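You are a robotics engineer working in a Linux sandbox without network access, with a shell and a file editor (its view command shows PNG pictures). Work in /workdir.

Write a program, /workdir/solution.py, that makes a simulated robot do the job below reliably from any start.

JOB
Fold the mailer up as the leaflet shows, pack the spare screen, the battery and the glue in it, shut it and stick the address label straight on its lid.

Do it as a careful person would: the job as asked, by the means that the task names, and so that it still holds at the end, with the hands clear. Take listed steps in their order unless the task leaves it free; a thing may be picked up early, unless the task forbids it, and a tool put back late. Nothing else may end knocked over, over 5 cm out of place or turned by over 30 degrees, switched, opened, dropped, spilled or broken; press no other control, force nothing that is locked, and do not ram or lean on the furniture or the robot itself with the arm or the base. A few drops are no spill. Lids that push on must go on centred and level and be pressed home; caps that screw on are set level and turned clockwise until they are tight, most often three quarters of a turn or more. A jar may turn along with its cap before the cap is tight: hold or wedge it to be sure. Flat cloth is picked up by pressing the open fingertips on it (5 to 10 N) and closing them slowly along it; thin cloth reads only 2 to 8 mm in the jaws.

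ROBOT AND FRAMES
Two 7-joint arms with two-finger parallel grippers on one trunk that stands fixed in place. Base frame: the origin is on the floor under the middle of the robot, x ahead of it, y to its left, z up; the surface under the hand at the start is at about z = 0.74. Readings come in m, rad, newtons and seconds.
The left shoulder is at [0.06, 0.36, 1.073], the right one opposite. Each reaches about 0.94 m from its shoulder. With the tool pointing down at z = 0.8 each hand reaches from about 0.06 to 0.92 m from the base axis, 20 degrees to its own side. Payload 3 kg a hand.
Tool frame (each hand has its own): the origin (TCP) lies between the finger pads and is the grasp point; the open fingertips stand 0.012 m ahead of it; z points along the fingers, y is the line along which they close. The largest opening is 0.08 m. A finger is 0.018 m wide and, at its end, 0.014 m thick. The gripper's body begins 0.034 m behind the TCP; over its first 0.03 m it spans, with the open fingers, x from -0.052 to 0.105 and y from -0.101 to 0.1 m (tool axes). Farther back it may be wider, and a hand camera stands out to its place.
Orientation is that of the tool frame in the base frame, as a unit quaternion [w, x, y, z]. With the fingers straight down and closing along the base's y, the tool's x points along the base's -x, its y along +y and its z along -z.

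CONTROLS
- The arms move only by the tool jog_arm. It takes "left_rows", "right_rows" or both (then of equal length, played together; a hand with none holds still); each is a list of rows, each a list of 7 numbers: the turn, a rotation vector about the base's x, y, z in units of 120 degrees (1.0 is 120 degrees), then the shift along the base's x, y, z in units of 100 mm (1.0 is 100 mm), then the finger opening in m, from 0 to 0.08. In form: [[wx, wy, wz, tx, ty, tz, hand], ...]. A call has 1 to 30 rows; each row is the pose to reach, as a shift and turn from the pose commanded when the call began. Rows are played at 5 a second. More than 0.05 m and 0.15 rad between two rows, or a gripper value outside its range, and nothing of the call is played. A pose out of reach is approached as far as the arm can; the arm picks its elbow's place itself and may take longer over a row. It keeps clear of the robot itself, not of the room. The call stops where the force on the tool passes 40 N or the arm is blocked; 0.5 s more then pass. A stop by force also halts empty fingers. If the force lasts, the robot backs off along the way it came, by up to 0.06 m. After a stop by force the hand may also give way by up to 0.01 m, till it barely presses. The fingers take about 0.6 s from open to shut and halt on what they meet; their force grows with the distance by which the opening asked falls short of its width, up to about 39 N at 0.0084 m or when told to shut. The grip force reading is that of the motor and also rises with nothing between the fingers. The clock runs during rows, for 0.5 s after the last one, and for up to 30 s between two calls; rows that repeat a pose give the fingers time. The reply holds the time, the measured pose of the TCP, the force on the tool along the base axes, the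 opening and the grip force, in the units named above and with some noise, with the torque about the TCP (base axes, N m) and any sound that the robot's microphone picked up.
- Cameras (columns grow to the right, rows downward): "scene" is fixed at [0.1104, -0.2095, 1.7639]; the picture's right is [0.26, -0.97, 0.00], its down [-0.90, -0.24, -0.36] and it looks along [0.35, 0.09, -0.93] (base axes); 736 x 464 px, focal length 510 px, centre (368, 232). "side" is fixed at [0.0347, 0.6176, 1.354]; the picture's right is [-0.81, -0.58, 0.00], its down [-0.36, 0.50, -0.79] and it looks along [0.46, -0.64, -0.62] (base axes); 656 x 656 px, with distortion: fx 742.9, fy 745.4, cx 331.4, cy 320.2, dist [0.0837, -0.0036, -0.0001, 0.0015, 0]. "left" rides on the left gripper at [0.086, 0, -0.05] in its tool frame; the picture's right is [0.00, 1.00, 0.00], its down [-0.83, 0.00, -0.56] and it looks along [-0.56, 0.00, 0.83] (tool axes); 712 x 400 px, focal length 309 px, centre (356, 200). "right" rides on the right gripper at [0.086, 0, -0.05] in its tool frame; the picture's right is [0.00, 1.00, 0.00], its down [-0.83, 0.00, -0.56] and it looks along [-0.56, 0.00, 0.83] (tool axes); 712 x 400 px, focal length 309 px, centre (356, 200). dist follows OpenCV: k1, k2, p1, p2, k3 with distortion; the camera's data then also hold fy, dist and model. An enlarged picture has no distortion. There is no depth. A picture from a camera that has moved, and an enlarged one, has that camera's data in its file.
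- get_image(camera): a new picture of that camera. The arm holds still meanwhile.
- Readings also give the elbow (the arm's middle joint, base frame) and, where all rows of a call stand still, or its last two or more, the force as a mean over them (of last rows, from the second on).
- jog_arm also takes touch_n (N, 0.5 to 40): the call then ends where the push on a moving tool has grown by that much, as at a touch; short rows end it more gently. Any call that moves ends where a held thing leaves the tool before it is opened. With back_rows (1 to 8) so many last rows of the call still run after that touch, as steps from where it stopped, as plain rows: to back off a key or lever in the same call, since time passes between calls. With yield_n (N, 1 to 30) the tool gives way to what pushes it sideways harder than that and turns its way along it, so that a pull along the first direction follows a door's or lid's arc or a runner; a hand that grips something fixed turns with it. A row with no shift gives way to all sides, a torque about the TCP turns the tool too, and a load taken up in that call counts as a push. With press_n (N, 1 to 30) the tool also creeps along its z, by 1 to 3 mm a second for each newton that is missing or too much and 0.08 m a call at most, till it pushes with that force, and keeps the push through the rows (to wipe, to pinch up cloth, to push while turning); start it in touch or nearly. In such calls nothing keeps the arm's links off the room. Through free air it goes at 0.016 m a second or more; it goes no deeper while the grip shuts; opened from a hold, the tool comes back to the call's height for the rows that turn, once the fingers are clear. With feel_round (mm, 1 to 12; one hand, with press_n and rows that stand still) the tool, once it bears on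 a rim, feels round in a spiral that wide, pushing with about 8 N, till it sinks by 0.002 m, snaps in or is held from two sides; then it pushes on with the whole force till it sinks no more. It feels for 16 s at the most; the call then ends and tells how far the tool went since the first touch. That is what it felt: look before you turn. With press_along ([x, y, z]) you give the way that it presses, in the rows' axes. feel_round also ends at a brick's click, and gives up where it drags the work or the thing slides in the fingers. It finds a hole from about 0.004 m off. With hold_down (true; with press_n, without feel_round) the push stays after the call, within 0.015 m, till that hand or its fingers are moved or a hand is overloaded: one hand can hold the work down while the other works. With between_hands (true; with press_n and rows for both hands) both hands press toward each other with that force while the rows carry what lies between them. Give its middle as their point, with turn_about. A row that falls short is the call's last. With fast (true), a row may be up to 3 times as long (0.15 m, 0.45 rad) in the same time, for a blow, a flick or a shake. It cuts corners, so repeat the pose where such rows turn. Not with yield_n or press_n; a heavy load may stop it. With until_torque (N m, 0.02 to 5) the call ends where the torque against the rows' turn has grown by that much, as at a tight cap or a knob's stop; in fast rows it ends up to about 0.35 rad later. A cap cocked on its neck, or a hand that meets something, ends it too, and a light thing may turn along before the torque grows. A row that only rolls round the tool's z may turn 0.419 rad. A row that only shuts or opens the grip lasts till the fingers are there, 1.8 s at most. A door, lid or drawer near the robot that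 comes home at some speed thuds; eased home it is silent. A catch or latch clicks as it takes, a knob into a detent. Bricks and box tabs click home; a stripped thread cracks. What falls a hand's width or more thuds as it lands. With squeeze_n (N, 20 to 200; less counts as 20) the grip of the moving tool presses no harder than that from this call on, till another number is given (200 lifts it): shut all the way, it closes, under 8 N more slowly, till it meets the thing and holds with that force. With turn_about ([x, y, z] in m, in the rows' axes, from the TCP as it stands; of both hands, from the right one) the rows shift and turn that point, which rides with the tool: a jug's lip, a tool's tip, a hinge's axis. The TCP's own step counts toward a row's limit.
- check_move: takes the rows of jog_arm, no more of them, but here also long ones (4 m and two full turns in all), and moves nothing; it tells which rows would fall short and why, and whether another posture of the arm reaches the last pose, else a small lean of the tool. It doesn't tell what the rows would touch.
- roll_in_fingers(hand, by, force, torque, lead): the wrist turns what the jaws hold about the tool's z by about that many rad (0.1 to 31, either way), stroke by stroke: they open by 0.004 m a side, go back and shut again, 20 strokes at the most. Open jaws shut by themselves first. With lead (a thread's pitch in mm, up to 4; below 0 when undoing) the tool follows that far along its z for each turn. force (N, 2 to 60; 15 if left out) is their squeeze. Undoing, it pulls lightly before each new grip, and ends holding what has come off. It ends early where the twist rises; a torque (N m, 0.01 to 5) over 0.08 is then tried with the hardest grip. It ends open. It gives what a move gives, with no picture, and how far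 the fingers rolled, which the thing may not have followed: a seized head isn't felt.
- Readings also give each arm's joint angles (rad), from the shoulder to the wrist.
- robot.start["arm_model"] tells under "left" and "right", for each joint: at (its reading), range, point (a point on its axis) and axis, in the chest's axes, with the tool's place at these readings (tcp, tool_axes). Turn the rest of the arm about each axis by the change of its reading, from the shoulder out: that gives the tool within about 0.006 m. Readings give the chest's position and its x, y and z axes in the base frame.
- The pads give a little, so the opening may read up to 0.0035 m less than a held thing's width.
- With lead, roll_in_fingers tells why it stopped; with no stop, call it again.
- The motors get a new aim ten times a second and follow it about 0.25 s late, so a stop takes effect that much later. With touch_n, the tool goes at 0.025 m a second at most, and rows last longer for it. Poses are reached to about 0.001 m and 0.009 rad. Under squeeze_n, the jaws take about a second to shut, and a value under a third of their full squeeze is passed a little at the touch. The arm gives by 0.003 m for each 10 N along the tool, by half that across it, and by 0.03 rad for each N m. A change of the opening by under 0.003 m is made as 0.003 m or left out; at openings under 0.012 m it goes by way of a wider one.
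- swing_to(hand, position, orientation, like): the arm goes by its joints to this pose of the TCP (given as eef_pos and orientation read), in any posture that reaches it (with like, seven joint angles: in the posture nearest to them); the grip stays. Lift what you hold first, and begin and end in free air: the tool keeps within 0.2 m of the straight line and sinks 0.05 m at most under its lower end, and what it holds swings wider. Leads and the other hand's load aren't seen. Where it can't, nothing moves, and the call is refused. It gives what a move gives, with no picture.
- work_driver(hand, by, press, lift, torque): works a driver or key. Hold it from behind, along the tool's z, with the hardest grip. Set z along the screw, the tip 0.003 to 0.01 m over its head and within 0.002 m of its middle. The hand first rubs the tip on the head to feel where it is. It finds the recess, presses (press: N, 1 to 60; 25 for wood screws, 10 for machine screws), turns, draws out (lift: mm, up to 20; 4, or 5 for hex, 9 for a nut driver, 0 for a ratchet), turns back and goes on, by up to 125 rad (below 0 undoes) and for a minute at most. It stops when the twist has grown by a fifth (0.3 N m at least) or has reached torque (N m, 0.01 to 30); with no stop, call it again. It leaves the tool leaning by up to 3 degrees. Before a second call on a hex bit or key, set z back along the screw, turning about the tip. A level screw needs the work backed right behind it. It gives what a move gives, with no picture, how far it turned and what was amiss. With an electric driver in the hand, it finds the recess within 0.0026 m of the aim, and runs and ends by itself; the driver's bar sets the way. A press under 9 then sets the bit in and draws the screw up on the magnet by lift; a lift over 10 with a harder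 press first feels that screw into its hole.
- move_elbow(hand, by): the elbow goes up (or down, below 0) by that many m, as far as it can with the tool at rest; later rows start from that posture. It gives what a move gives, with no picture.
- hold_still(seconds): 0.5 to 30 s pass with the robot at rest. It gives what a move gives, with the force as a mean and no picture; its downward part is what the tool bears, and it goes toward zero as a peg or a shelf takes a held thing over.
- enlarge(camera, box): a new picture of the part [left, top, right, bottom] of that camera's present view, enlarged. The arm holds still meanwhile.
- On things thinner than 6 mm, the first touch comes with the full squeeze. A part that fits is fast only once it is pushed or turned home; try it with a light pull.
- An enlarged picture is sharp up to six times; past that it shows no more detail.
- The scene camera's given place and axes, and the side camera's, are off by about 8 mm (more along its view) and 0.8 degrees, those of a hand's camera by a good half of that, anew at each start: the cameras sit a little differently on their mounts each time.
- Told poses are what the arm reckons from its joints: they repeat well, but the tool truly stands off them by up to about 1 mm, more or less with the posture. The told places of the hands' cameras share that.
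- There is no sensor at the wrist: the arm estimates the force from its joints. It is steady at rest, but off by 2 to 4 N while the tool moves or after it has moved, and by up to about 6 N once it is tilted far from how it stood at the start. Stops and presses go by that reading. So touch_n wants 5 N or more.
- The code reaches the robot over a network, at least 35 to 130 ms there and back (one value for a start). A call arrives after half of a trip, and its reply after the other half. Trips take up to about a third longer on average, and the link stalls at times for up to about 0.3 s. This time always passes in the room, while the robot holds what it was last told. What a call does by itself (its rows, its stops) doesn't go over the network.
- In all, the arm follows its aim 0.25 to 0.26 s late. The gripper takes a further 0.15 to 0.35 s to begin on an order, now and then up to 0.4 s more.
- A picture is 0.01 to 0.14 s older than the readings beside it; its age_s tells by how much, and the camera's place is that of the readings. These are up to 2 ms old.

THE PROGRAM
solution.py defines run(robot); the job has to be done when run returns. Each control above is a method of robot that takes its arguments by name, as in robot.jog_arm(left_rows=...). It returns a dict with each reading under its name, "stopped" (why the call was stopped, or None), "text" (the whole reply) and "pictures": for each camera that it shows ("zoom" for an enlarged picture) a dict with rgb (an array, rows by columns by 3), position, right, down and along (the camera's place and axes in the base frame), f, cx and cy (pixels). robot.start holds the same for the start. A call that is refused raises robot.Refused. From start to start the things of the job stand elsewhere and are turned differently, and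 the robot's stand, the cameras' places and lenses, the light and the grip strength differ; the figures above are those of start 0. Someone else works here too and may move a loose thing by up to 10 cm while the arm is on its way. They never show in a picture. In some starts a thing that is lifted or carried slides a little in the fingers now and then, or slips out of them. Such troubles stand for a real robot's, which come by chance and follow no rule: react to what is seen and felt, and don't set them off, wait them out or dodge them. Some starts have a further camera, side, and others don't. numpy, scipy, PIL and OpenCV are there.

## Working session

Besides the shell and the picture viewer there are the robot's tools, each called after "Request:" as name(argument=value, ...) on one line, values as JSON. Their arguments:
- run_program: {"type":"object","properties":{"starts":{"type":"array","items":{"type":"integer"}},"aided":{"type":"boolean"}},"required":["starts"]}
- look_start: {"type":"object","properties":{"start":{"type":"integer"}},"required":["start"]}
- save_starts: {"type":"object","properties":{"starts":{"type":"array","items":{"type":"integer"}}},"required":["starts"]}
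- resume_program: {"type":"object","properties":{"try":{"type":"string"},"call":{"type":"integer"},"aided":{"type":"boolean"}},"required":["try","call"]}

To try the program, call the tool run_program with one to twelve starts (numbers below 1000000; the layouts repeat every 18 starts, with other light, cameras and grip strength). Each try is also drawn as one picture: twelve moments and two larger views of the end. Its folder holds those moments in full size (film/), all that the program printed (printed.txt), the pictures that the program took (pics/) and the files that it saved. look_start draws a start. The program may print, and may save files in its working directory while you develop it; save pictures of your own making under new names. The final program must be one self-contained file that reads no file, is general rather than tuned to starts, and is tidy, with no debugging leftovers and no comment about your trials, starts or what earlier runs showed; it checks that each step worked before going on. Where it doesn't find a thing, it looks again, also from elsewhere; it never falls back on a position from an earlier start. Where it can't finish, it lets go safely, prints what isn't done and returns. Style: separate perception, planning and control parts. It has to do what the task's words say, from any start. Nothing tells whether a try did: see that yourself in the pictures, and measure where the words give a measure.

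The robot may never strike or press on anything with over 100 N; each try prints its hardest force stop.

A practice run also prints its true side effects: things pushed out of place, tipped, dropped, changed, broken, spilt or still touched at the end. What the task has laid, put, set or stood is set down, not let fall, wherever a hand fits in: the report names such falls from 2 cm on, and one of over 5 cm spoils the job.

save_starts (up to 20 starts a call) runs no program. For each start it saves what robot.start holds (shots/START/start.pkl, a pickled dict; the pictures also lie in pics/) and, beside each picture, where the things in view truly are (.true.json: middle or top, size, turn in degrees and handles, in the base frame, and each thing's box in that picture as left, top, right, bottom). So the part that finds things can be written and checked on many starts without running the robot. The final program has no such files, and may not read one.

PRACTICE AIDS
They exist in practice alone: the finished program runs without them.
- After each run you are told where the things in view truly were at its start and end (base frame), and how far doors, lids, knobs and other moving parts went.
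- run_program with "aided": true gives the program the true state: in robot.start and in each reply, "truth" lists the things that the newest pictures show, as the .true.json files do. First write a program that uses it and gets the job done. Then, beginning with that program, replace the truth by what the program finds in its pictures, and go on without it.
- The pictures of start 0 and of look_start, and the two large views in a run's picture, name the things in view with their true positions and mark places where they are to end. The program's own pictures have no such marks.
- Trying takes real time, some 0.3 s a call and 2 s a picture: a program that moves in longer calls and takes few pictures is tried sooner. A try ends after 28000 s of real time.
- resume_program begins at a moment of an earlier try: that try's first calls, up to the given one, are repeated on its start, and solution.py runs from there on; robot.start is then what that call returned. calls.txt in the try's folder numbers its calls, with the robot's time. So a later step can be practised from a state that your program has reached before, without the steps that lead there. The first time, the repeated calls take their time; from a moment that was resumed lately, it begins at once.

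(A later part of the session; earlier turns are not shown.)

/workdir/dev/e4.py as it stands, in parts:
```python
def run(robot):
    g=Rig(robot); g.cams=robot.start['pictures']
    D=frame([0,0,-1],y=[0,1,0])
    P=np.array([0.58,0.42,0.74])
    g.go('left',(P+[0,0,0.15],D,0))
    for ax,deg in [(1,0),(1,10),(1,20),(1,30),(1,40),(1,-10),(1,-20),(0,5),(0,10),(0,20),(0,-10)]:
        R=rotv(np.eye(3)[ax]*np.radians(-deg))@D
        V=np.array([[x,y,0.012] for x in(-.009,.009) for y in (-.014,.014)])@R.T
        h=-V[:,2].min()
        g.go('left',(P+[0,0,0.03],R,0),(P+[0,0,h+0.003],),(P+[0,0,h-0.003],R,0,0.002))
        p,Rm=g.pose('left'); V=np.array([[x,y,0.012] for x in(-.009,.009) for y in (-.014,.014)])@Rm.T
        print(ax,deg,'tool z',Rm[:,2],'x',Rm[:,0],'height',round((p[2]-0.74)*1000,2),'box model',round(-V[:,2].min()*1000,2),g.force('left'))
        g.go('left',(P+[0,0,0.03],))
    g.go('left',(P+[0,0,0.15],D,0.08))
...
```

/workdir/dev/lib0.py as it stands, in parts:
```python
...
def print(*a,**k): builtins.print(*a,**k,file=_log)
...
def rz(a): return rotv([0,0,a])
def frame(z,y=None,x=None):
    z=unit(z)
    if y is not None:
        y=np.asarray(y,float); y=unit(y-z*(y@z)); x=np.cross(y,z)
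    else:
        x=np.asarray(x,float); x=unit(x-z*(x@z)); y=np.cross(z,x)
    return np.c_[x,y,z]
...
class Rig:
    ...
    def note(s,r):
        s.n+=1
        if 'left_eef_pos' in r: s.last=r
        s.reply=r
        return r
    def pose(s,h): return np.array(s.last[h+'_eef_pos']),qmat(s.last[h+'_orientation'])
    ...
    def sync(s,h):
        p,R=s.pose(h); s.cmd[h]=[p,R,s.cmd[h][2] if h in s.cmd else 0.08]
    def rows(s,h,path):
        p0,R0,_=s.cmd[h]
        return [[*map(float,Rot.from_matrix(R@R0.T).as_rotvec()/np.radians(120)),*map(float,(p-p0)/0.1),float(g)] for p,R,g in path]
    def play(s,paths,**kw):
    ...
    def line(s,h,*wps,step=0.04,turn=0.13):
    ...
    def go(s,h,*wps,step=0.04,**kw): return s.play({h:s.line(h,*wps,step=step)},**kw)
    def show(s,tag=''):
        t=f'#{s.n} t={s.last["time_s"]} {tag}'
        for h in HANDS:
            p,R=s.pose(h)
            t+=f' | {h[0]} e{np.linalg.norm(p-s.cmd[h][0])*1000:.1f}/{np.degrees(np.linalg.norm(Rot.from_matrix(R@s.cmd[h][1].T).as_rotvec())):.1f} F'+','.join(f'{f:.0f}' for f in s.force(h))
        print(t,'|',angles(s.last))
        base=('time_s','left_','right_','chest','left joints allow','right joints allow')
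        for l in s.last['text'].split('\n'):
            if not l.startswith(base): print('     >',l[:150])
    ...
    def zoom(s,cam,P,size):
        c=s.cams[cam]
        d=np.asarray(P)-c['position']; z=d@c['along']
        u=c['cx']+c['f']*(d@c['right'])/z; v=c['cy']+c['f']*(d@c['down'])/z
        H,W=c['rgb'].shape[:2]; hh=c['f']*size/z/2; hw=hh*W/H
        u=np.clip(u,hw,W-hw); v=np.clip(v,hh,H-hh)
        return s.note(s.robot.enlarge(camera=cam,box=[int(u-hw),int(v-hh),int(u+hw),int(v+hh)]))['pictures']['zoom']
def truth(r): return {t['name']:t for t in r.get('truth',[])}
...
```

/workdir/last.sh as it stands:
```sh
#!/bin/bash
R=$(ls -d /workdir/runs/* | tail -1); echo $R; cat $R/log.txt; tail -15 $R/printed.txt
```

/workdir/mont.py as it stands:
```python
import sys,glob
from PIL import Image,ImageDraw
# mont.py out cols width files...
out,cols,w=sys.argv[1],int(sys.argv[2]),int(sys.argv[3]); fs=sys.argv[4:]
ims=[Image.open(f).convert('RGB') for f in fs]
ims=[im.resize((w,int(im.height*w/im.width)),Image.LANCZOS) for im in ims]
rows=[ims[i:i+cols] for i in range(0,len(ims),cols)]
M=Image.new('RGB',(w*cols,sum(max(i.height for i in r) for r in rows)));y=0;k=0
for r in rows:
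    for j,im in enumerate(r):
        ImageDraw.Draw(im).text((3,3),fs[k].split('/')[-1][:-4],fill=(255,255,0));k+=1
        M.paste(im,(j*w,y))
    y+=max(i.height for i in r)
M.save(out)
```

Request:
run_program(starts=[1], aided=true)

```text
start 1: the program ran to its end; ended at 52 s after 37 calls; force stops 0; side effects: none; picture: runs/008_start1/film.png
truly, at the start (base frame, m): mailer middle [0.484, -0.069, 0.741], turned -106.0 degrees; spare screen middle [0.687, 0.115, 0.748], turned 41.0 degrees; mailer inside top [0.488, -0.07, 0.743], turned -106.0 degrees; battery middle [0.476, 0.242, 0.748], turned 47.0 degrees; glue middle [0.771, 0.228, 0.749], turned 178.0 degrees; address label middle [0.508, -0.504, 0.815], turned -70.0 degrees; mailer left inner wall middle [0.538, 0.115, 0.741], turned to -0.0 degrees (shut 90.0, open 0.0); mailer left wall top middle [0.528, 0.081, 0.741], turned to -0.0 degrees (shut 90.0, open 0.0); mailer left outer wall middle [0.518, 0.047, 0.741], turned to -0.0 degrees (shut 90.0, open 0.0); mailer left front ear middle [0.437, 0.056, 0.741], turned to -0.0 degrees (shut 90.0, open 0.0); mailer right wall top middle [0.44, -0.219, 0.741], turned to -0.0 degrees (shut 90.0, open 0.0); mailer right back ear middle [0.531, -0.194, 0.741], turned to 0.0 degrees (shut 90.0, open 0.0); mailer right inner wall middle [0.43, -0.253, 0.741], turned to -0.0 degrees (shut 90.0, open 0.0); mailer right outer wall middle [0.45, -0.185, 0.741], turned to -0.0 degrees (shut 90.0, open 0.0); mailer left back ear middle [0.591, 0.01, 0.741], turned to 0.0 degrees (shut 90.0, open 0.0); mailer right lid wing middle [0.61, -0.211, 0.741], turned to 0.0 degrees (shut 90.0, open 0.0)
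truly, at the end (base frame, m): mailer middle [0.485, -0.066, 0.741], turned -107.0 degrees; spare screen middle [0.687, 0.115, 0.748], turned 41.0 degrees; mailer inside top [0.489, -0.068, 0.743], turned -107.0 degrees; battery middle [0.476, 0.242, 0.748], turned 47.0 degrees; glue middle [0.771, 0.228, 0.749], turned 178.0 degrees; address label middle [0.508, -0.504, 0.815], turned -70.0 degrees; mailer left outer wall middle [0.519, 0.049, 0.742], turned to 0.0 degrees (shut 90.0, open 0.0); mailer front wall middle [0.407, -0.043, 0.741], turned to 0.0 degrees (shut 90.0, open 0.0); mailer back wall middle [0.563, -0.09, 0.741], turned to -0.0 degrees (shut 90.0, open 0.0); mailer left front ear middle [0.439, 0.058, 0.742], turned to 0.0 degrees (shut 90.0, open 0.0); mailer left back ear middle [0.592, 0.013, 0.742], turned to 0.0 degrees (shut 90.0, open 0.0); mailer left wall top middle [0.53, 0.084, 0.742], turned to -0.0 degrees (shut 90.0, open 0.0); mailer right inner wall middle [0.43, -0.25, 0.742], turned to -0.0 degrees (shut 90.0, open 0.0); mailer left inner wall middle [0.54, 0.117, 0.742], turned to -0.0 degrees (shut 90.0, open 0.0); mailer right wall top middle [0.44, -0.217, 0.742], turned to -0.0 degrees (shut 90.0, open 0.0); mailer right outer wall middle [0.45, -0.182, 0.742], turned to 0.1 degrees (shut 90.0, open 0.0)
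truly, parts that move: mailer left inner wall turns from 90 (shut) to 0 (open) degrees: -0 at the start, -0 to -0 on the way, -0 at the end; mailer left wall top turns from 90 (shut) to 0 (open) degrees: -0 at the start, -0 to -0 on the way, -0 at the end; mailer left outer wall turns from 90 (shut) to 0 (open) degrees: -0 at the start, -0 to -0 on the way, 0 at the end; mailer left front ear turns from 90 (shut) to 0 (open) degrees: -0 at the start, -0 to -0 on the way, 0 at the end; mailer right wall top turns from 90 (shut) to 0 (open) degrees: -0 at the start, -0 to -0 on the way, -0 at the end; mailer right back ear turns from 90 (shut) to 0 (open) degrees: 0 at the start, 0 to 0 on the way, 0 at the end; mailer right inner wall turns from 90 (shut) to 0 (open) degrees: -0 at the start, -0 to -0 on the way, -0 at the end; mailer right outer wall turns from 90 (shut) to 0 (open) degrees: -0 at the start, -0 to 0.1 on the way, 0.1 at the end
```

```bash
cd /workdir; ./last.sh
```

```text
/workdir/runs/008_start1
1 0 tool z [ 0.002  0.002 -1.   ] x [-1.    -0.004 -0.002] height 12.3 box model 12.05 [-0.4  1.5  7.7]
1 10 tool z [ 0.1714 -0.0016 -0.9852] x [-0.9852 -0.0042 -0.1714] height 13.6 box model 13.4 [-0.5  0.9  6.7]
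1 20 tool z [ 0.3445 -0.002  -0.9388] x [-0.9388 -0.0003 -0.3445] height 14.7 box model 14.39 [2.1 0.8 6.9]
1 30 tool z [ 0.5019  0.0025 -0.8649] x [-0.8649 -0.0014 -0.5019] height 15.3 box model 14.92 [-0.9  0.1  7.8]
1 40 tool z [ 0.5498 -0.0052 -0.8353] x [-0.8353 -0.0036 -0.5498] height 30.4 box model 15.06 [ 2.3  0.9 -1.8]
1 -10 tool z [-0.2849  0.0017 -0.9586] x [-0.9586 -0.0023  0.2849] height 28.8 box model 14.1 [1.  1.  1.9]
1 -20 tool z [-0.446  -0.0005 -0.895 ] x [-0.895  -0.0019  0.446 ] height 29.7 box model 14.76 [0.7 0.5 1.1]
0 5 tool z [-0.114  -0.0895 -0.9894] x [-0.9935  0.0111  0.1135] height 28.5 box model 14.16 [1.4 0.3 0.2]
0 10 tool z [-0.1144 -0.1703 -0.9787] x [-0.9934  0.0217  0.1123] height 29.6 box model 15.16 [ 1.4  0.1 -0.8]
0 20 tool z [-0.1198 -0.3389 -0.9332] x [-0.9928  0.042   0.1122] height 30.9 box model 16.99 [0.4 1.5 0.2]
0 -10 tool z [-0.1146  0.1683 -0.9791] x [-0.9934 -0.0236  0.1122] height 29.9 box model 15.14 [ 0.5  0.5 -0.1]
#25 t=37.2  | l e18.6/6.8 F1,1,1 | r e0.6/0.1 F1,0,0 | box [0.484, -0.069, 0.741] -106.0 tilt 0 
#26 t=38.8 left press | l e18.5/6.8 F0,1,0 | r e0.6/0.1 F1,0,1 | box [0.484, -0.069, 0.741] -106.0 tilt 0 
#27 t=40.3  | l e18.6/6.8 F0,1,0 | r e0.2/0.2 F0,-1,1 | box [0.484, -0.069, 0.741] -106.0 tilt 0 
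#28 t=41.9  | l e18.5/6.7 F0,1,0 | r e0.3/0.2 F0,-1,-0 | box [0.485, -0.067, 0.742] -107.0 tilt 0 
#29 t=42.9 220.5 4 | l e18.5/6.7 F1,1,0 | r e0.6/0.1 F0,-0,-0 | box [0.485, -0.066, 0.741] -107.0 tilt 0 
#30 t=43.9 219.5 8 | l e18.5/6.7 F0,1,0 | r e0.7/0.1 F0,0,-0 | box [0.485, -0.066, 0.741] -107.0 tilt 0 
#31 t=45.0 218 14 | l e18.5/6.7 F0,1,0 | r e0.2/0.1 F0,-0,-0 | box [0.485, -0.066, 0.741] -107.0 tilt 0 
#32 t=46.2 216 20 | l e18.5/6.7 F0,1,0 | r e0.4/0.1 F-0,-1,-0 | box [0.485, -0.066, 0.741] -107.0 tilt 0 
#33 t=47.6 212 30 | l e18.5/6.7 F1,1,0 | r e0.3/0.2 F1,0,0 | box [0.485, -0.066, 0.741] -107.0 tilt 0 
#34 t=49.0 206 40 | l e18.5/6.7 F1,1,0 | r e0.6/0.1 F0,0,0 | box [0.485, -0.066, 0.741] -107.0 tilt 0 
#36 t=51.3 rel | l e18.5/6.7 F1,1,0 | r e0.8/0.1 F-1,1,1 | box [0.485, -0.066, 0.741] -107.0 tilt 0 
#37 t=52.5 rel | l e18.4/6.8 F1,2,-1 | r e0.5/0.2 F1,1,1 | box [0.485, -0.066, 0.741] -107.0 tilt 0 
```

```bash
cd /workdir; python3 - <<'E'
s=open('dev/lib0.py').read()
s=s.replace("""                pass
""","""                print('STOP',s.n,r['stopped'])
""")
s=s.replace("""    def show(s""","""    def free(s,h):
        want=list(s.cmd[h]); p,R=s.pose(h)
        if np.linalg.norm(p-want[0])>0.0015 or np.linalg.norm(Rot.from_matrix(R@want[1].T).as_rotvec())>0.012:
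            s.sync(h); s.go(h,want)
    def show(s""")
open('dev/lib0.py','w').write(s)
s=open('dev/e4.py').read()
s=s.replace("[(1,0),(1,10),(1,20),(1,30),(1,40),(1,-10),(1,-20),(0,5),(0,10),(0,20),(0,-10)]","[(1,-20),(1,-40),(0,5),(0,10),(0,20),(0,-10)]")
open('dev/e4.py','w').write(s)
E
cat dev/lib0.py dev/e4.py > solution.py
```

```text
(no output)
```

Request:
run_program(starts=[1], aided=true)

```text
start 1: the program ran to its end; ended at 40 s after 27 calls; force stops 0; side effects: order mailer is still touched; picture: runs/009_start1/film.png
truly, at the start (base frame, m): mailer middle [0.484, -0.069, 0.741], turned -106.0 degrees; spare screen middle [0.687, 0.115, 0.748], turned 41.0 degrees; mailer inside top [0.488, -0.07, 0.743], turned -106.0 degrees; battery middle [0.476, 0.242, 0.748], turned 47.0 degrees; glue middle [0.771, 0.228, 0.749], turned 178.0 degrees; address label middle [0.508, -0.504, 0.815], turned -70.0 degrees; mailer left inner wall middle [0.538, 0.115, 0.741], turned to -0.0 degrees (shut 90.0, open 0.0); mailer left wall top middle [0.528, 0.081, 0.741], turned to -0.0 degrees (shut 90.0, open 0.0); mailer left outer wall middle [0.518, 0.047, 0.741], turned to -0.0 degrees (shut 90.0, open 0.0); mailer left front ear middle [0.437, 0.056, 0.741], turned to -0.0 degrees (shut 90.0, open 0.0); mailer right wall top middle [0.44, -0.219, 0.741], turned to -0.0 degrees (shut 90.0, open 0.0); mailer right back ear middle [0.531, -0.194, 0.741], turned to 0.0 degrees (shut 90.0, open 0.0); mailer right inner wall middle [0.43, -0.253, 0.741], turned to -0.0 degrees (shut 90.0, open 0.0); mailer right outer wall middle [0.45, -0.185, 0.741], turned to -0.0 degrees (shut 90.0, open 0.0); mailer left back ear middle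 [0.591, 0.01, 0.741], turned to 0.0 degrees (shut 90.0, open 0.0); mailer right lid wing middle [0.61, -0.211, 0.741], turned to 0.0 degrees (shut 90.0, open 0.0)
truly, at the end (base frame, m): mailer middle [0.485, -0.068, 0.741], turned -107.0 degrees; spare screen middle [0.687, 0.115, 0.748], turned 41.0 degrees; mailer inside top [0.489, -0.069, 0.743], turned -107.0 degrees; battery middle [0.476, 0.242, 0.748], turned 47.0 degrees; glue middle [0.771, 0.228, 0.749], turned 178.0 degrees; address label middle [0.508, -0.504, 0.815], turned -70.0 degrees; mailer left outer wall middle [0.52, 0.048, 0.742], turned to 0.0 degrees (shut 90.0, open 0.0); mailer front wall middle [0.408, -0.045, 0.742], turned to 0.1 degrees (shut 90.0, open 0.0); mailer back wall middle [0.564, -0.091, 0.742], turned to 0.0 degrees (shut 90.0, open 0.0); mailer left front ear middle [0.439, 0.057, 0.742], turned to 0.0 degrees (shut 90.0, open 0.0); mailer left back ear middle [0.592, 0.011, 0.742], turned to 0.0 degrees (shut 90.0, open 0.0); mailer left wall top middle [0.53, 0.082, 0.742], turned to -0.0 degrees (shut 90.0, open 0.0); mailer right inner wall middle [0.431, -0.252, 0.745], turned to 6.1 degrees (shut 90.0, open 0.0); mailer left inner wall middle [0.54, 0.116, 0.742], turned to -0.0 degrees (shut 90.0, open 0.0); mailer right wall top middle [0.441, -0.218, 0.742], turned to -0.7 degrees (shut 90.0, open 0.0); mailer right outer wall middle [0.451, -0.184, 0.742], turned to 0.1 degrees (shut 90.0, open 0.0)
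truly, parts that move: mailer left inner wall turns from 90 (shut) to 0 (open) degrees: -0 at the start, -0 to -0 on the way, -0 at the end; mailer left wall top turns from 90 (shut) to 0 (open) degrees: -0 at the start, -0 to -0 on the way, -0 at the end; mailer left outer wall turns from 90 (shut) to 0 (open) degrees: -0 at the start, -0 to -0 on the way, 0 at the end; mailer left front ear turns from 90 (shut) to 0 (open) degrees: -0 at the start, -0 to -0 on the way, 0 at the end; mailer right wall top turns from 90 (shut) to 0 (open) degrees: -0 at the start, -0.7 to 14.4 on the way, -0.7 at the end; mailer right back ear turns from 90 (shut) to 0 (open) degrees: 0 at the start, 0 to 0 on the way, 0 at the end; mailer right inner wall turns from 90 (shut) to 0 (open) degrees: -0 at the start, -0 to 23.3 on the way, 6.1 at the end; mailer right outer wall turns from 90 (shut) to 0 (open) degrees: -0 at the start, -0 to 1.6 on the way, 0.1 at the end
```

```bash
cd /workdir; ./last.sh
```

```text
/workdir/runs/009_start1
1 -20 tool z [-0.3389 -0.0043 -0.9408] x [-0.9408 -0.0013  0.3389] height 14.6 box model 14.39 [-1.9  1.3  8.7]
1 -40 tool z [-0.6426 -0.0007 -0.7662] x [-0.7662 -0.0019  0.6426] height 15.0 box model 14.99 [-2.  -0.1  9.9]
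0 5 tool z [ 0.     -0.0819 -0.9966] x [-1.  0. -0.] height 13.4 box model 13.11 [-1.   0.2  7.4]
0 10 tool z [ 0.0018 -0.1734 -0.9849] x [-1.      0.0018 -0.0022] height 14.4 box model 14.26 [-0.5 -0.6  6.5]
0 20 tool z [-0.0007 -0.3408 -0.9402] x [-1.      0.0039 -0.0007] height 16.1 box model 16.06 [-1.1  1.2  7.7]
0 -10 tool z [ 0.004   0.1694 -0.9855] x [-1.      0.0003 -0.004 ] height 14.4 box model 14.23 [-0.4  1.6  7.8]
#15 t=24.7  | l e1.1/0.1 F1,1,0 | r e0.4/0.4 F0,-0,1 | box [0.484, -0.069, 0.741] -106.0 tilt 0 
#16 t=26.3 left press | l e5.2/0.2 F-2,4,12 | r e0.5/0.4 F0,-0,0 | box [0.484, -0.069, 0.741] -106.0 tilt 0 
#17 t=27.9  | l e5.2/0.2 F-2,4,12 | r e0.8/0.4 F0,-0,2 | box [0.484, -0.069, 0.741] -106.0 tilt 0 
#18 t=29.4  | l e5.2/0.2 F-2,4,11 | r e1.5/0.3 F-1,-5,1 | box [0.484, -0.069, 0.741] -106.0 tilt 0 
#19 t=30.4 220.5 4 | l e5.2/0.2 F-2,4,11 | r e2.3/0.4 F-1,-6,1 | box [0.484, -0.069, 0.741] -107.0 tilt 0 Row=1
#20 t=31.4 219.5 8 | l e5.2/0.2 F-1,4,11 | r e2.8/0.4 F-2,-8,-0 | box [0.485, -0.069, 0.741] -107.0 tilt 0 Riw=1 Row=2 Rtop=1
#21 t=32.6 218 14 | l e5.2/0.2 F-0,5,11 | r e2.9/0.5 F-1,-7,0 | box [0.485, -0.068, 0.741] -107.0 tilt 0 Riw=4 Row=1 Rtop=4
#22 t=33.8 216 20 | l e5.3/0.2 F-0,4,11 | r e2.7/0.5 F-1,-9,1 | box [0.485, -0.068, 0.741] -107.0 tilt 0 Riw=8 Rtop=8
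#23 t=35.2 212 30 | l e5.3/0.2 F0,5,12 | r e2.6/0.5 F-1,-8,2 | box [0.485, -0.068, 0.741] -107.0 tilt 0 Riw=14 Rtop=13
#24 t=36.5 206 40 | l e5.3/0.2 F0,4,11 | r e2.3/0.5 F-0,-7,3 | box [0.485, -0.068, 0.741] -107.0 tilt 0 Riw=23 Rtop=14
#26 t=38.8 rel | l e5.3/0.2 F0,4,11 | r e0.4/0.4 F0,1,0 | box [0.485, -0.068, 0.741] -107.0 tilt 0 Riw=6 Rtop=-1
#27 t=40.0 rel | l e5.3/0.1 F1,4,11 | r e0.5/0.5 F-0,-1,-0 | box [0.485, -0.068, 0.741] -107.0 tilt 0 Riw=6 Rtop=-1
```

```bash
cd /workdir; cat > dev/e5.py <<'E'
def run(robot):
    g=Rig(robot); g.cams=robot.start['pictures']
    T=truth(robot.start); m=T['mailer']; c=np.array(m['centre']); c[2]=0.74; M=rz(np.radians(m['yaw']))
    W=lambda x,y,z: c+M@np.array([x,y,z])/1000
    ex,ey,ez=M.T
    # left holds the base near its back edge, leaning back; camera away from the front wall is impossible for joint 7 -> see
    t=np.radians(22); zl=-np.sin(t)*ey-np.cos(t)*ez
    def tip(P,R,loc,op=0): return (P-R@np.array(loc)/1000,R,op)
    RL=frame(zl,x=ey)
    print(robot.check_move(left_rows=g.rows('left',[tip(W(0,38,150),RL,[9,0,12])]))['text'])
    RL=frame(-np.sin(np.radians(42))*ey-np.cos(np.radians(42))*ez,x=-ey)
    g.play({'left':g.line('left',tip(W(-50,46,150),RL,[-9,0,12]),tip(W(-50,46,10),RL,[-9,0,12])),'right':g.line('right',tip(W(55,-125,200),frame(-ez,x=-ey),[-9,0,12]))}); g.show()
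    g.go('left',tip(W(-50,46,-1),RL,[-9,0,12]),step=0.003); g.show('hold')
    def fin(y,z,tau=0):
        t=np.radians(tau); R=frame(np.sin(t)*ey-np.cos(t)*ez,x=-ey)
        return tip(W(55,y,z),R,[-9,0,12])
    g.go('right',fin(-120,10),(*fin(-120,0.4),0.004)); g.show()
    g.go('right',fin(-111.5,0.4),step=0.002); g.show()
    def arc(a,r=62.5,drop=1.0):
        A=np.radians(a); return fin(-49-r*np.cos(A),1.5+r*np.sin(A)-drop)
    for a in (5,10,20,30,45):
        g.go('right',arc(a),step=0.003); g.show(f'a {a}')
    def rel():
        p=g.cmd['right'][0]; g.go('right',(p-ey*0.045,),step=0.01); g.show('rel'); g.note(robot.hold_still(seconds=3)); g.show('rel 3 s')
    rel()
    g.zoom('side',W(0,-50,40),0.3)
E
cat dev/lib0.py dev/e5.py > solution.py
```

```text
(no output)
```

Request:
run_program(starts=[1], aided=true)

```text
start 1: the program ran to its end; ended at 20 s after 13 calls; force stops 0; side effects: order mailer is still touched; picture: runs/010_start1/film.png
truly, at the start (base frame, m): mailer middle [0.484, -0.069, 0.741], turned -106.0 degrees; spare screen middle [0.687, 0.115, 0.748], turned 41.0 degrees; mailer inside top [0.488, -0.07, 0.743], turned -106.0 degrees; battery middle [0.476, 0.242, 0.748], turned 47.0 degrees; glue middle [0.771, 0.228, 0.749], turned 178.0 degrees; address label middle [0.508, -0.504, 0.815], turned -70.0 degrees; mailer left inner wall middle [0.538, 0.115, 0.741], turned to -0.0 degrees (shut 90.0, open 0.0); mailer left wall top middle [0.528, 0.081, 0.741], turned to -0.0 degrees (shut 90.0, open 0.0); mailer left outer wall middle [0.518, 0.047, 0.741], turned to -0.0 degrees (shut 90.0, open 0.0); mailer left front ear middle [0.437, 0.056, 0.741], turned to -0.0 degrees (shut 90.0, open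 0.0); mailer right wall top middle [0.44, -0.219, 0.741], turned to -0.0 degrees (shut 90.0, open 0.0); mailer right back ear middle [0.531, -0.194, 0.741], turned to 0.0 degrees (shut 90.0, open 0.0); mailer right inner wall middle [0.43, -0.253, 0.741], turned to -0.0 degrees (shut 90.0, open 0.0); mailer right outer wall middle [0.45, -0.185, 0.741], turned to -0.0 degrees (shut 90.0, open 0.0); mailer left back ear middle [0.591, 0.01, 0.741], turned to 0.0 degrees (shut 90.0, open 0.0); mailer right lid wing middle [0.61, -0.211, 0.741], turned to 0.0 degrees (shut 90.0, open 0.0)
truly, at the end (base frame, m): mailer middle [0.486, -0.07, 0.742], turned -106.0 degrees; spare screen middle [0.687, 0.115, 0.748], turned 41.0 degrees; mailer inside top [0.49, -0.072, 0.743], turned -106.0 degrees; battery middle [0.476, 0.242, 0.748], turned 47.0 degrees; glue middle [0.771, 0.228, 0.749], turned 178.0 degrees; address label middle [0.508, -0.504, 0.815], turned -70.0 degrees; mailer back wall middle [0.565, -0.092, 0.742], turned to 0.1 degrees (shut 90.0, open 0.0); mailer left back ear middle [0.592, 0.01, 0.742], turned to 0.0 degrees (shut 90.0, open 0.0); mailer left outer wall middle [0.518, 0.046, 0.742], turned to 0.0 degrees (shut 90.0, open 0.0); mailer front wall middle [0.408, -0.049, 0.742], turned to 0.5 degrees (shut 90.0, open 0.0); mailer right front ear middle [0.38, -0.151, 0.742], turned to 0.0 degrees (shut 90.0, open 0.0); mailer left wall top middle [0.528, 0.081, 0.742], turned to -0.0 degrees (shut 90.0, open 0.0); mailer left lid wing middle [0.668, -0.017, 0.742], turned to 0.0 degrees (shut 90.0, open 0.0); mailer lid middle [0.641, -0.114, 0.742], turned to -0.0 degrees (shut 90.0, open 0.0); mailer left front ear middle [0.438, 0.053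, 0.742], turned to 0.0 degrees (shut 90.0, open 0.0); mailer left inner wall middle [0.538, 0.114, 0.742], turned to -0.0 degrees (shut 90.0, open 0.0)
truly, parts that move: mailer left inner wall turns from 90 (shut) to 0 (open) degrees: -0 at the start, -0 to -0 on the way, -0 at the end; mailer left wall top turns from 90 (shut) to 0 (open) degrees: -0 at the start, -0 to -0 on the way, -0 at the end; mailer left outer wall turns from 90 (shut) to 0 (open) degrees: -0 at the start, -0 to -0 on the way, 0 at the end; mailer left front ear turns from 90 (shut) to 0 (open) degrees: -0 at the start, -0 to -0 on the way, 0 at the end; mailer right wall top turns from 90 (shut) to 0 (open) degrees: -0 at the start, -0 to -0 on the way, -0 at the end; mailer right back ear turns from 90 (shut) to 0 (open) degrees: 0 at the start, 0 to 0 on the way, 0 at the end; mailer right inner wall turns from 90 (shut) to 0 (open) degrees: -0 at the start, -0 to -0 on the way, -0 at the end; mailer right outer wall turns from 90 (shut) to 0 (open) degrees: -0 at the start, -0 to -0 on the way, 0 at the end
```

```bash
cd /workdir; ./last.sh;  R=$(ls -d runs/* | tail -1); python3 mont.py pics/m.png 2 656 $R/pics/*zoom.png $R/film/11*
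```

```text
/workdir/runs/010_start1
left hand would fall short: row 1 (row 1: the arm would meet the other arm; short by 0.094 m and 0.942 rad; another posture of the arm reaches the last pose)
#1 t=2.9  | l e1.0/0.3 F-0,0,1 | r e0.7/0.2 F0,0,1 | box [0.484, -0.069, 0.741] -106.0 tilt 0 
#2 t=4.3 hold | l e3.8/0.3 F-1,3,10 | r e0.7/0.2 F0,0,1 | box [0.484, -0.069, 0.741] -106.0 tilt 0 
#3 t=6.4  | l e3.8/0.3 F0,2,10 | r e0.4/0.3 F1,0,2 | box [0.484, -0.069, 0.741] -106.0 tilt 0 
#4 t=8.0  | l e4.3/0.3 F2,2,9 | r e1.1/0.4 F-2,-1,1 | box [0.485, -0.07, 0.742] -106.0 tilt 0 
#5 t=9.0 a 5 | l e4.4/0.4 F2,2,8 | r e0.3/0.3 F0,-0,0 | box [0.486, -0.07, 0.742] -106.0 tilt 0 
#6 t=10.0 a 10 | l e4.4/0.4 F2,2,8 | r e0.5/0.3 F1,0,-0 | box [0.486, -0.07, 0.742] -106.0 tilt 0 
#7 t=11.4 a 20 | l e4.4/0.4 F2,2,9 | r e0.4/0.2 F-0,-0,-0 | box [0.486, -0.07, 0.742] -106.0 tilt 0 
#8 t=12.8 a 30 | l e4.4/0.4 F2,1,9 | r e0.7/0.3 F1,-1,0 | box [0.486, -0.07, 0.742] -106.0 tilt 0 
#9 t=14.5 a 45 | l e4.4/0.4 F2,2,8 | r e0.6/0.3 F0,1,0 | box [0.486, -0.07, 0.742] -106.0 tilt 0 
#10 t=16.1 rel | l e4.4/0.4 F3,1,8 | r e0.8/0.3 F2,0,0 | box [0.486, -0.07, 0.742] -106.0 tilt 0 
#11 t=19.7 rel 3 s | l e4.4/0.4 F2,1,8 | r e0.7/0.2 F2,0,-0 | box [0.486, -0.07, 0.742] -106.0 tilt 0 
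```

View /workdir/pics/m.png

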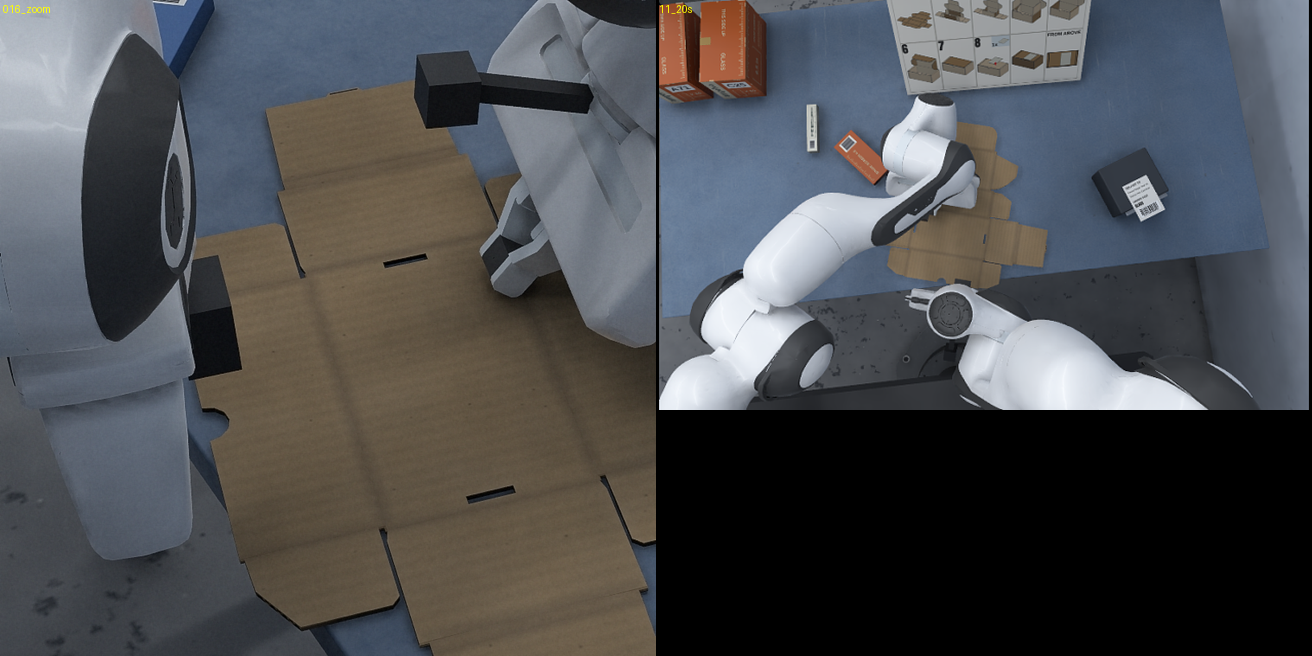

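```bash
cd /workdir; cat > dev/e5.py <<'E'
def run(robot):
    g=Rig(robot); g.cams=robot.start['pictures']
    T=truth(robot.start); m=T['mailer']; c=np.array(m['centre']); c[2]=0.74; M=rz(np.radians(m['yaw']))
    W=lambda x,y,z: c+M@np.array([x,y,z])/1000
    ex,ey,ez=M.T
    def tip(P,R,loc,op=0): return (P-R@np.array(loc)/1000,R,op)
    RL=frame(-np.sin(np.radians(42))*ey-np.cos(np.radians(42))*ez,x=-ey)
    g.play({'left':g.line('left',tip(W(0,46,150),RL,[-9,0,12],.06),tip(W(0,46,10),RL,[-9,0,12],.06)),'right':g.line('right',tip(W(0,-135,200),frame(-ez,x=-ey),[-9,0,12]))}); g.show()
    g.go('left',tip(W(0,46,-2),RL,[-9,0,12],.06),step=0.003); g.show('hold')
    def fin(y,z,tau=0):
        t=np.radians(tau); R=frame(np.sin(t)*ey-np.cos(t)*ez,x=-ey)
        return tip(W(0,y,z),R,[-9,0,12],0.035)
    g.go('right',fin(-120,10),(*fin(-120,0.4),0.004)); g.show()
    g.go('right',fin(-111.5,0.4),step=0.002); g.show()
    def arc(a,r=62.5,drop=1.0,tau=0):
        A=np.radians(a); return fin(-49-r*np.cos(A),1.5+r*np.sin(A)-drop,tau)
    for a in (5,10,20,30,45):
        g.go('right',arc(a,62.5-a*0.04),step=0.003); g.show(f'a {a}')
    def rel(d=0.045):
        p=g.cmd['right'][0]; g.go('right',(p-ey*d,),step=0.01); g.show('rel'); g.note(robot.hold_still(seconds=3)); g.show('rel 3 s')
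    rel()
    g.zoom('side',W(0,-50,40),0.3)
    # come from underneath/outside, leaning
    g.go('right',fin(-125,6,20),step=0.01); g.go('right',fin(-105,10,20),step=0.005); g.show()
    for a in (30,45,60,75,90):
        g.go('right',arc(a,52,0,20),step=0.005); g.show(f'a {a}')
    rel()
    for a in (75,90,100,110):
        g.go('right',arc(a,52,0,20),step=0.005); g.show(f'a {a}')
    rel()
    for a in (90,110,120,130):
        g.go('right',arc(a,52,0,20),step=0.005); g.show(f'a {a}')
    g.zoom('side',W(0,-50,40),0.3)
    rel(0.06)
    for a in (90,110,120,130):
        g.go('right',arc(a,52,0,20),step=0.005); g.show(f'a {a}')
    g.note(robot.hold_still(seconds=10))
    rel(0.06)
    g.zoom('side',W(0,-50,40),0.3)
E
cat dev/lib0.py dev/e5.py > solution.py
```

```text
(no output)
```

Request:
run_program(starts=[1], aided=true)

```text
start 1: the program ran to its end; ended at 77 s after 42 calls; force stops 0; side effects: order mailer is still touched; picture: runs/011_start1/film.png
truly, at the start (base frame, m): mailer middle [0.484, -0.069, 0.741], turned -106.0 degrees; spare screen middle [0.687, 0.115, 0.748], turned 41.0 degrees; mailer inside top [0.488, -0.07, 0.743], turned -106.0 degrees; battery middle [0.476, 0.242, 0.748], turned 47.0 degrees; glue middle [0.771, 0.228, 0.749], turned 178.0 degrees; address label middle [0.508, -0.504, 0.815], turned -70.0 degrees; mailer left inner wall middle [0.538, 0.115, 0.741], turned to -0.0 degrees (shut 90.0, open 0.0); mailer left wall top middle [0.528, 0.081, 0.741], turned to -0.0 degrees (shut 90.0, open 0.0); mailer left outer wall middle [0.518, 0.047, 0.741], turned to -0.0 degrees (shut 90.0, open 0.0); mailer left front ear middle [0.437, 0.056, 0.741], turned to -0.0 degrees (shut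 90.0, open 0.0); mailer right wall top middle [0.44, -0.219, 0.741], turned to -0.0 degrees (shut 90.0, open 0.0); mailer right back ear middle [0.531, -0.194, 0.741], turned to 0.0 degrees (shut 90.0, open 0.0); mailer right inner wall middle [0.43, -0.253, 0.741], turned to -0.0 degrees (shut 90.0, open 0.0); mailer right outer wall middle [0.45, -0.185, 0.741], turned to -0.0 degrees (shut 90.0, open 0.0); mailer left back ear middle [0.591, 0.01, 0.741], turned to 0.0 degrees (shut 90.0, open 0.0); mailer right lid wing middle [0.61, -0.211, 0.741], turned to 0.0 degrees (shut 90.0, open 0.0)
truly, at the end (base frame, m): mailer middle [0.486, -0.07, 0.741], turned -106.0 degrees; spare screen middle [0.687, 0.115, 0.748], turned 41.0 degrees; mailer inside top [0.49, -0.071, 0.743], turned -106.0 degrees; battery middle [0.476, 0.242, 0.748], turned 47.0 degrees; glue middle [0.771, 0.228, 0.749], turned 178.0 degrees; address label middle [0.508, -0.504, 0.815], turned -70.0 degrees; mailer back wall middle [0.564, -0.093, 0.741], turned to 0.0 degrees (shut 90.0, open 0.0); mailer front wall middle [0.408, -0.047, 0.742], turned to 1.1 degrees (shut 90.0, open 0.0); mailer left back ear middle [0.593, 0.009, 0.742], turned to 0.0 degrees (shut 90.0, open 0.0); mailer right back ear middle [0.533, -0.195, 0.742], turned to 0.0 degrees (shut 90.0, open 0.0); mailer lid middle [0.641, -0.116, 0.742], turned to 0.0 degrees (shut 90.0, open 0.0); mailer right front ear middle [0.379, -0.15, 0.742], turned to -0.0 degrees (shut 90.0, open 0.0); mailer left front ear middle [0.439, 0.055, 0.742], turned to -0.0 degrees (shut 90.0, open 0.0); mailer left outer wall middle [0.52, 0.046, 0.742], turned to 0.0 degrees (shut 90.0, open 0.0); mailer right outer wall middle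 [0.452, -0.186, 0.742], turned to 0.0 degrees (shut 90.0, open 0.0); mailer left lid wing middle [0.669, -0.019, 0.742], turned to -0.0 degrees (shut 90.0, open 0.0)
truly, parts that move: mailer left inner wall turns from 90 (shut) to 0 (open) degrees: -0 at the start, -0 to -0 on the way, -0 at the end; mailer left wall top turns from 90 (shut) to 0 (open) degrees: -0 at the start, -0 to -0 on the way, -0 at the end; mailer left outer wall turns from 90 (shut) to 0 (open) degrees: -0 at the start, -0 to 0.1 on the way, 0 at the end; mailer left front ear turns from 90 (shut) to 0 (open) degrees: -0 at the start, -0 to -0 on the way, -0 at the end; mailer right wall top turns from 90 (shut) to 0 (open) degrees: -0 at the start, -0 to -0 on the way, -0 at the end; mailer right back ear turns from 90 (shut) to 0 (open) degrees: 0 at the start, 0 to 0 on the way, 0 at the end; mailer right inner wall turns from 90 (shut) to 0 (open) degrees: -0 at the start, -0 to -0 on the way, -0 at the end; mailer right outer wall turns from 90 (shut) to 0 (open) degrees: -0 at the start, -0 to 0.1 on the way, 0 at the end
```

```bash
cd /workdir; ./last.sh;  R=$(ls -d runs/* | tail -1); python3 mont.py pics/m.png 3 500 $R/pics/*zoom.png
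```

```text
/workdir/runs/011_start1
#1 t=3.2  | l e0.5/0.2 F2,1,0 | r e0.7/0.3 F1,-0,0 | box [0.484, -0.069, 0.741] -106.0 tilt 0 
#2 t=4.6 hold | l e4.7/0.2 F-1,3,12 | r e0.5/0.3 F0,-0,0 | box [0.485, -0.069, 0.741] -106.0 tilt 0 
#3 t=6.8  | l e4.7/0.2 F-1,3,12 | r e0.4/0.1 F1,0,1 | box [0.485, -0.07, 0.741] -106.0 tilt 0 
#4 t=8.4  | l e4.7/0.2 F0,2,12 | r e1.2/0.2 F-3,0,2 | box [0.485, -0.07, 0.741] -106.0 tilt 0 
#5 t=9.3 a 5 | l e5.0/0.2 F1,1,11 | r e1.5/0.2 F-2,0,-0 | box [0.485, -0.07, 0.742] -106.0 tilt 1 B=1 F=1
#6 t=10.3 a 10 | l e5.1/0.4 F2,1,11 | r e0.6/0.2 F0,-0,0 | box [0.486, -0.07, 0.741] -106.0 tilt 0 F=1
#7 t=11.7 a 20 | l e5.1/0.2 F2,1,10 | r e0.5/0.1 F-0,1,-1 | box [0.486, -0.07, 0.741] -106.0 tilt 0 F=1
#8 t=13.1 a 30 | l e5.1/0.2 F3,1,10 | r e0.3/0.1 F0,0,-0 | box [0.486, -0.07, 0.741] -106.0 tilt 0 F=1
#9 t=14.9 a 45 | l e5.1/0.2 F3,1,10 | r e0.3/0.1 F-0,1,0 | box [0.486, -0.07, 0.741] -106.0 tilt 0 F=1
#10 t=16.5 rel | l e5.1/0.2 F3,1,10 | r e0.3/0.2 F1,-0,0 | box [0.486, -0.07, 0.741] -106.0 tilt 0 F=1
#11 t=20.0 rel 3 s | l e5.1/0.2 F2,1,10 | r e0.3/0.1 F2,-0,0 | box [0.486, -0.07, 0.741] -106.0 tilt 0 F=1
#14 t=23.3  | l e5.1/0.2 F3,1,10 | r e0.5/0.0 F-2,-0,-1 | box [0.486, -0.07, 0.741] -106.0 tilt 0 F=1
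#15 t=25.1 a 30 | l e5.1/0.2 F3,1,10 | r e0.2/0.0 F-1,-1,-0 | box [0.486, -0.07, 0.741] -106.0 tilt 0 F=1
#16 t=26.2 a 45 | l e5.1/0.4 F2,1,11 | r e0.4/0.2 F0,-1,-0 | box [0.486, -0.07, 0.741] -106.0 tilt 0 F=1
#17 t=27.4 a 60 | l e5.1/0.2 F2,1,11 | r e0.4/0.2 F1,1,0 | box [0.486, -0.07, 0.741] -106.0 tilt 0 F=1
#18 t=28.6 a 75 | l e5.1/0.2 F2,1,11 | r e0.2/0.2 F-1,-0,1 | box [0.486, -0.07, 0.741] -106.0 tilt 0 F=1
#19 t=29.8 a 90 | l e5.1/0.4 F2,1,10 | r e0.6/0.2 F-1,-0,0 | box [0.486, -0.07, 0.741] -106.0 tilt 0 F=1
#20 t=31.4 rel | l e5.1/0.2 F3,1,10 | r e0.7/0.2 F0,-1,-0 | box [0.486, -0.07, 0.741] -106.0 tilt 0 F=1
#21 t=35.0 rel 3 s | l e5.1/0.2 F3,1,10 | r e0.7/0.2 F0,-0,-0 | box [0.486, -0.07, 0.741] -106.0 tilt 0 F=1
#22 t=37.0 a 75 | l e5.1/0.4 F2,1,11 | r e0.2/0.2 F-1,0,-0 | box [0.486, -0.07, 0.741] -106.0 tilt 0 F=1
#23 t=38.1 a 90 | l e5.1/0.2 F2,1,10 | r e0.3/0.2 F-1,0,1 | box [0.486, -0.07, 0.741] -106.0 tilt 0 F=1
#24 t=39.1 a 100 | l e5.1/0.4 F2,1,10 | r e0.4/0.2 F-1,0,-0 | box [0.486, -0.07, 0.741] -106.0 tilt 0 F=1
#25 t=40.1 a 110 | l e5.1/0.2 F2,1,10 | r e0.8/0.2 F-1,-1,0 | box [0.486, -0.07, 0.741] -106.0 tilt 0 F=1
#26 t=41.7 rel | l e5.1/0.2 F3,1,10 | r e0.4/0.2 F1,-0,-1 | box [0.486, -0.07, 0.741] -106.0 tilt 0 F=1
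#27 t=45.3 rel 3 s | l e5.1/0.2 F3,1,10 | r e0.3/0.2 F2,-0,-1 | box [0.486, -0.07, 0.741] -106.0 tilt 0 F=1
#28 t=47.1 a 90 | l e5.1/0.2 F3,1,10 | r e0.5/0.2 F-2,-1,0 | box [0.486, -0.07, 0.741] -106.0 tilt 0 F=1
#29 t=48.4 a 110 | l e5.1/0.4 F2,1,11 | r e0.6/0.2 F-1,0,0 | box [0.486, -0.07, 0.741] -106.0 tilt 0 F=1
#30 t=49.4 a 120 | l e5.1/0.4 F2,1,10 | r e0.5/0.2 F0,-0,2 | box [0.486, -0.07, 0.741] -106.0 tilt 0 F=1
#31 t=50.4 a 130 | l e5.1/0.4 F2,1,10 | r e0.7/0.2 F0,-1,2 | box [0.486, -0.07, 0.741] -106.0 tilt 0 F=1
#33 t=52.3 rel | l e5.1/0.2 F3,0,10 | r e0.6/0.1 F0,-0,0 | box [0.486, -0.07, 0.741] -106.0 tilt 0 F=1
#34 t=55.9 rel 3 s | l e5.1/0.2 F2,1,10 | r e0.5/0.2 F0,-0,0 | box [0.486, -0.07, 0.741] -106.0 tilt 0 F=1
#35 t=57.6 a 90 | l e5.1/0.4 F2,1,10 | r e0.6/0.0 F-2,0,0 | box [0.486, -0.07, 0.741] -106.0 tilt 0 F=1
#36 t=59.0 a 110 | l e5.1/0.2 F2,1,10 | r e0.4/0.1 F-2,-0,0 | box [0.486, -0.07, 0.741] -106.0 tilt 0 F=1
#37 t=60.0 a 120 | l e5.1/0.2 F2,1,11 | r e0.7/0.1 F-0,1,1 | box [0.486, -0.07, 0.741] -106.0 tilt 0 F=1
#38 t=61.0 a 130 | l e5.1/0.2 F2,1,11 | r e1.1/0.1 F-0,-0,1 | box [0.486, -0.07, 0.741] -106.0 tilt 0 F=1
#40 t=73.4 rel | l e5.1/0.2 F3,0,10 | r e0.5/0.1 F0,-0,0 | box [0.486, -0.07, 0.741] -106.0 tilt 0 F=1
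#41 t=77.0 rel 3 s | l e5.1/0.2 F3,1,10 | r e0.5/0.1 F1,0,0 | box [0.486, -0.07, 0.741] -106.0 tilt 0 F=1
```

View /workdir/pics/m.png

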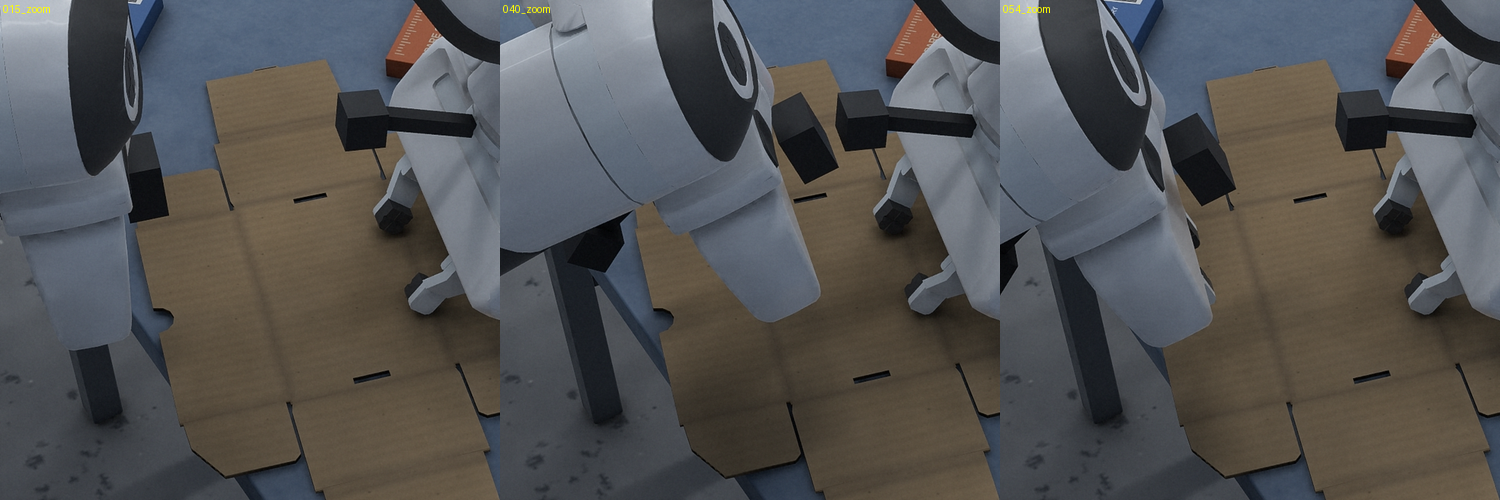

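```bash
cd /workdir; python3 - <<'E'
s=open('dev/e5.py').read()
s=s.replace("""    g.go('right',fin(-111.5,0.4),step=0.002); g.show()""","""    g.go('right',fin(-108.5,0.4),step=0.002); g.show()""")
s=s.replace("g.go('right',arc(a,62.5-a*0.04),step=0.003); g.show(f'a {a}')","g.go('right',arc(a,58-min(a,20)*0.1),step=0.003); g.show(f'a {a}')\n    if truth(g.last)['mailer front wall']['now']<20: return")
s=s.replace("W(0,46,","W(0,36,").replace("W(0,36,-2)","W(0,36,-4)").replace("g.show('rel'); g.note(robot.hold_still(seconds=3)); g.show('rel 3 s')","g.show('rel')")
s=s.replace("    g.zoom('side',W(0,-50,40),0.3)\n    # come","    # come").replace("    rel(0.06)\n    g.zoom","    rel(0.06); g.note(robot.hold_still(seconds=20)); g.show('20 s')\n    g.zoom")
open('dev/e5.py','w').write(s)
E
cat dev/lib0.py dev/e5.py > solution.py; sed -i 's/cat $R\/log.txt/sed "s\/box \\[[^]]*\\] \/\/" $R\/log.txt/' last.sh; cat last.sh
```

```text
#!/bin/bash
R=$(ls -d /workdir/runs/* | tail -1); echo $R; sed "s/box \[[^]]*\] //" $R/log.txt; tail -15 $R/printed.txt
```

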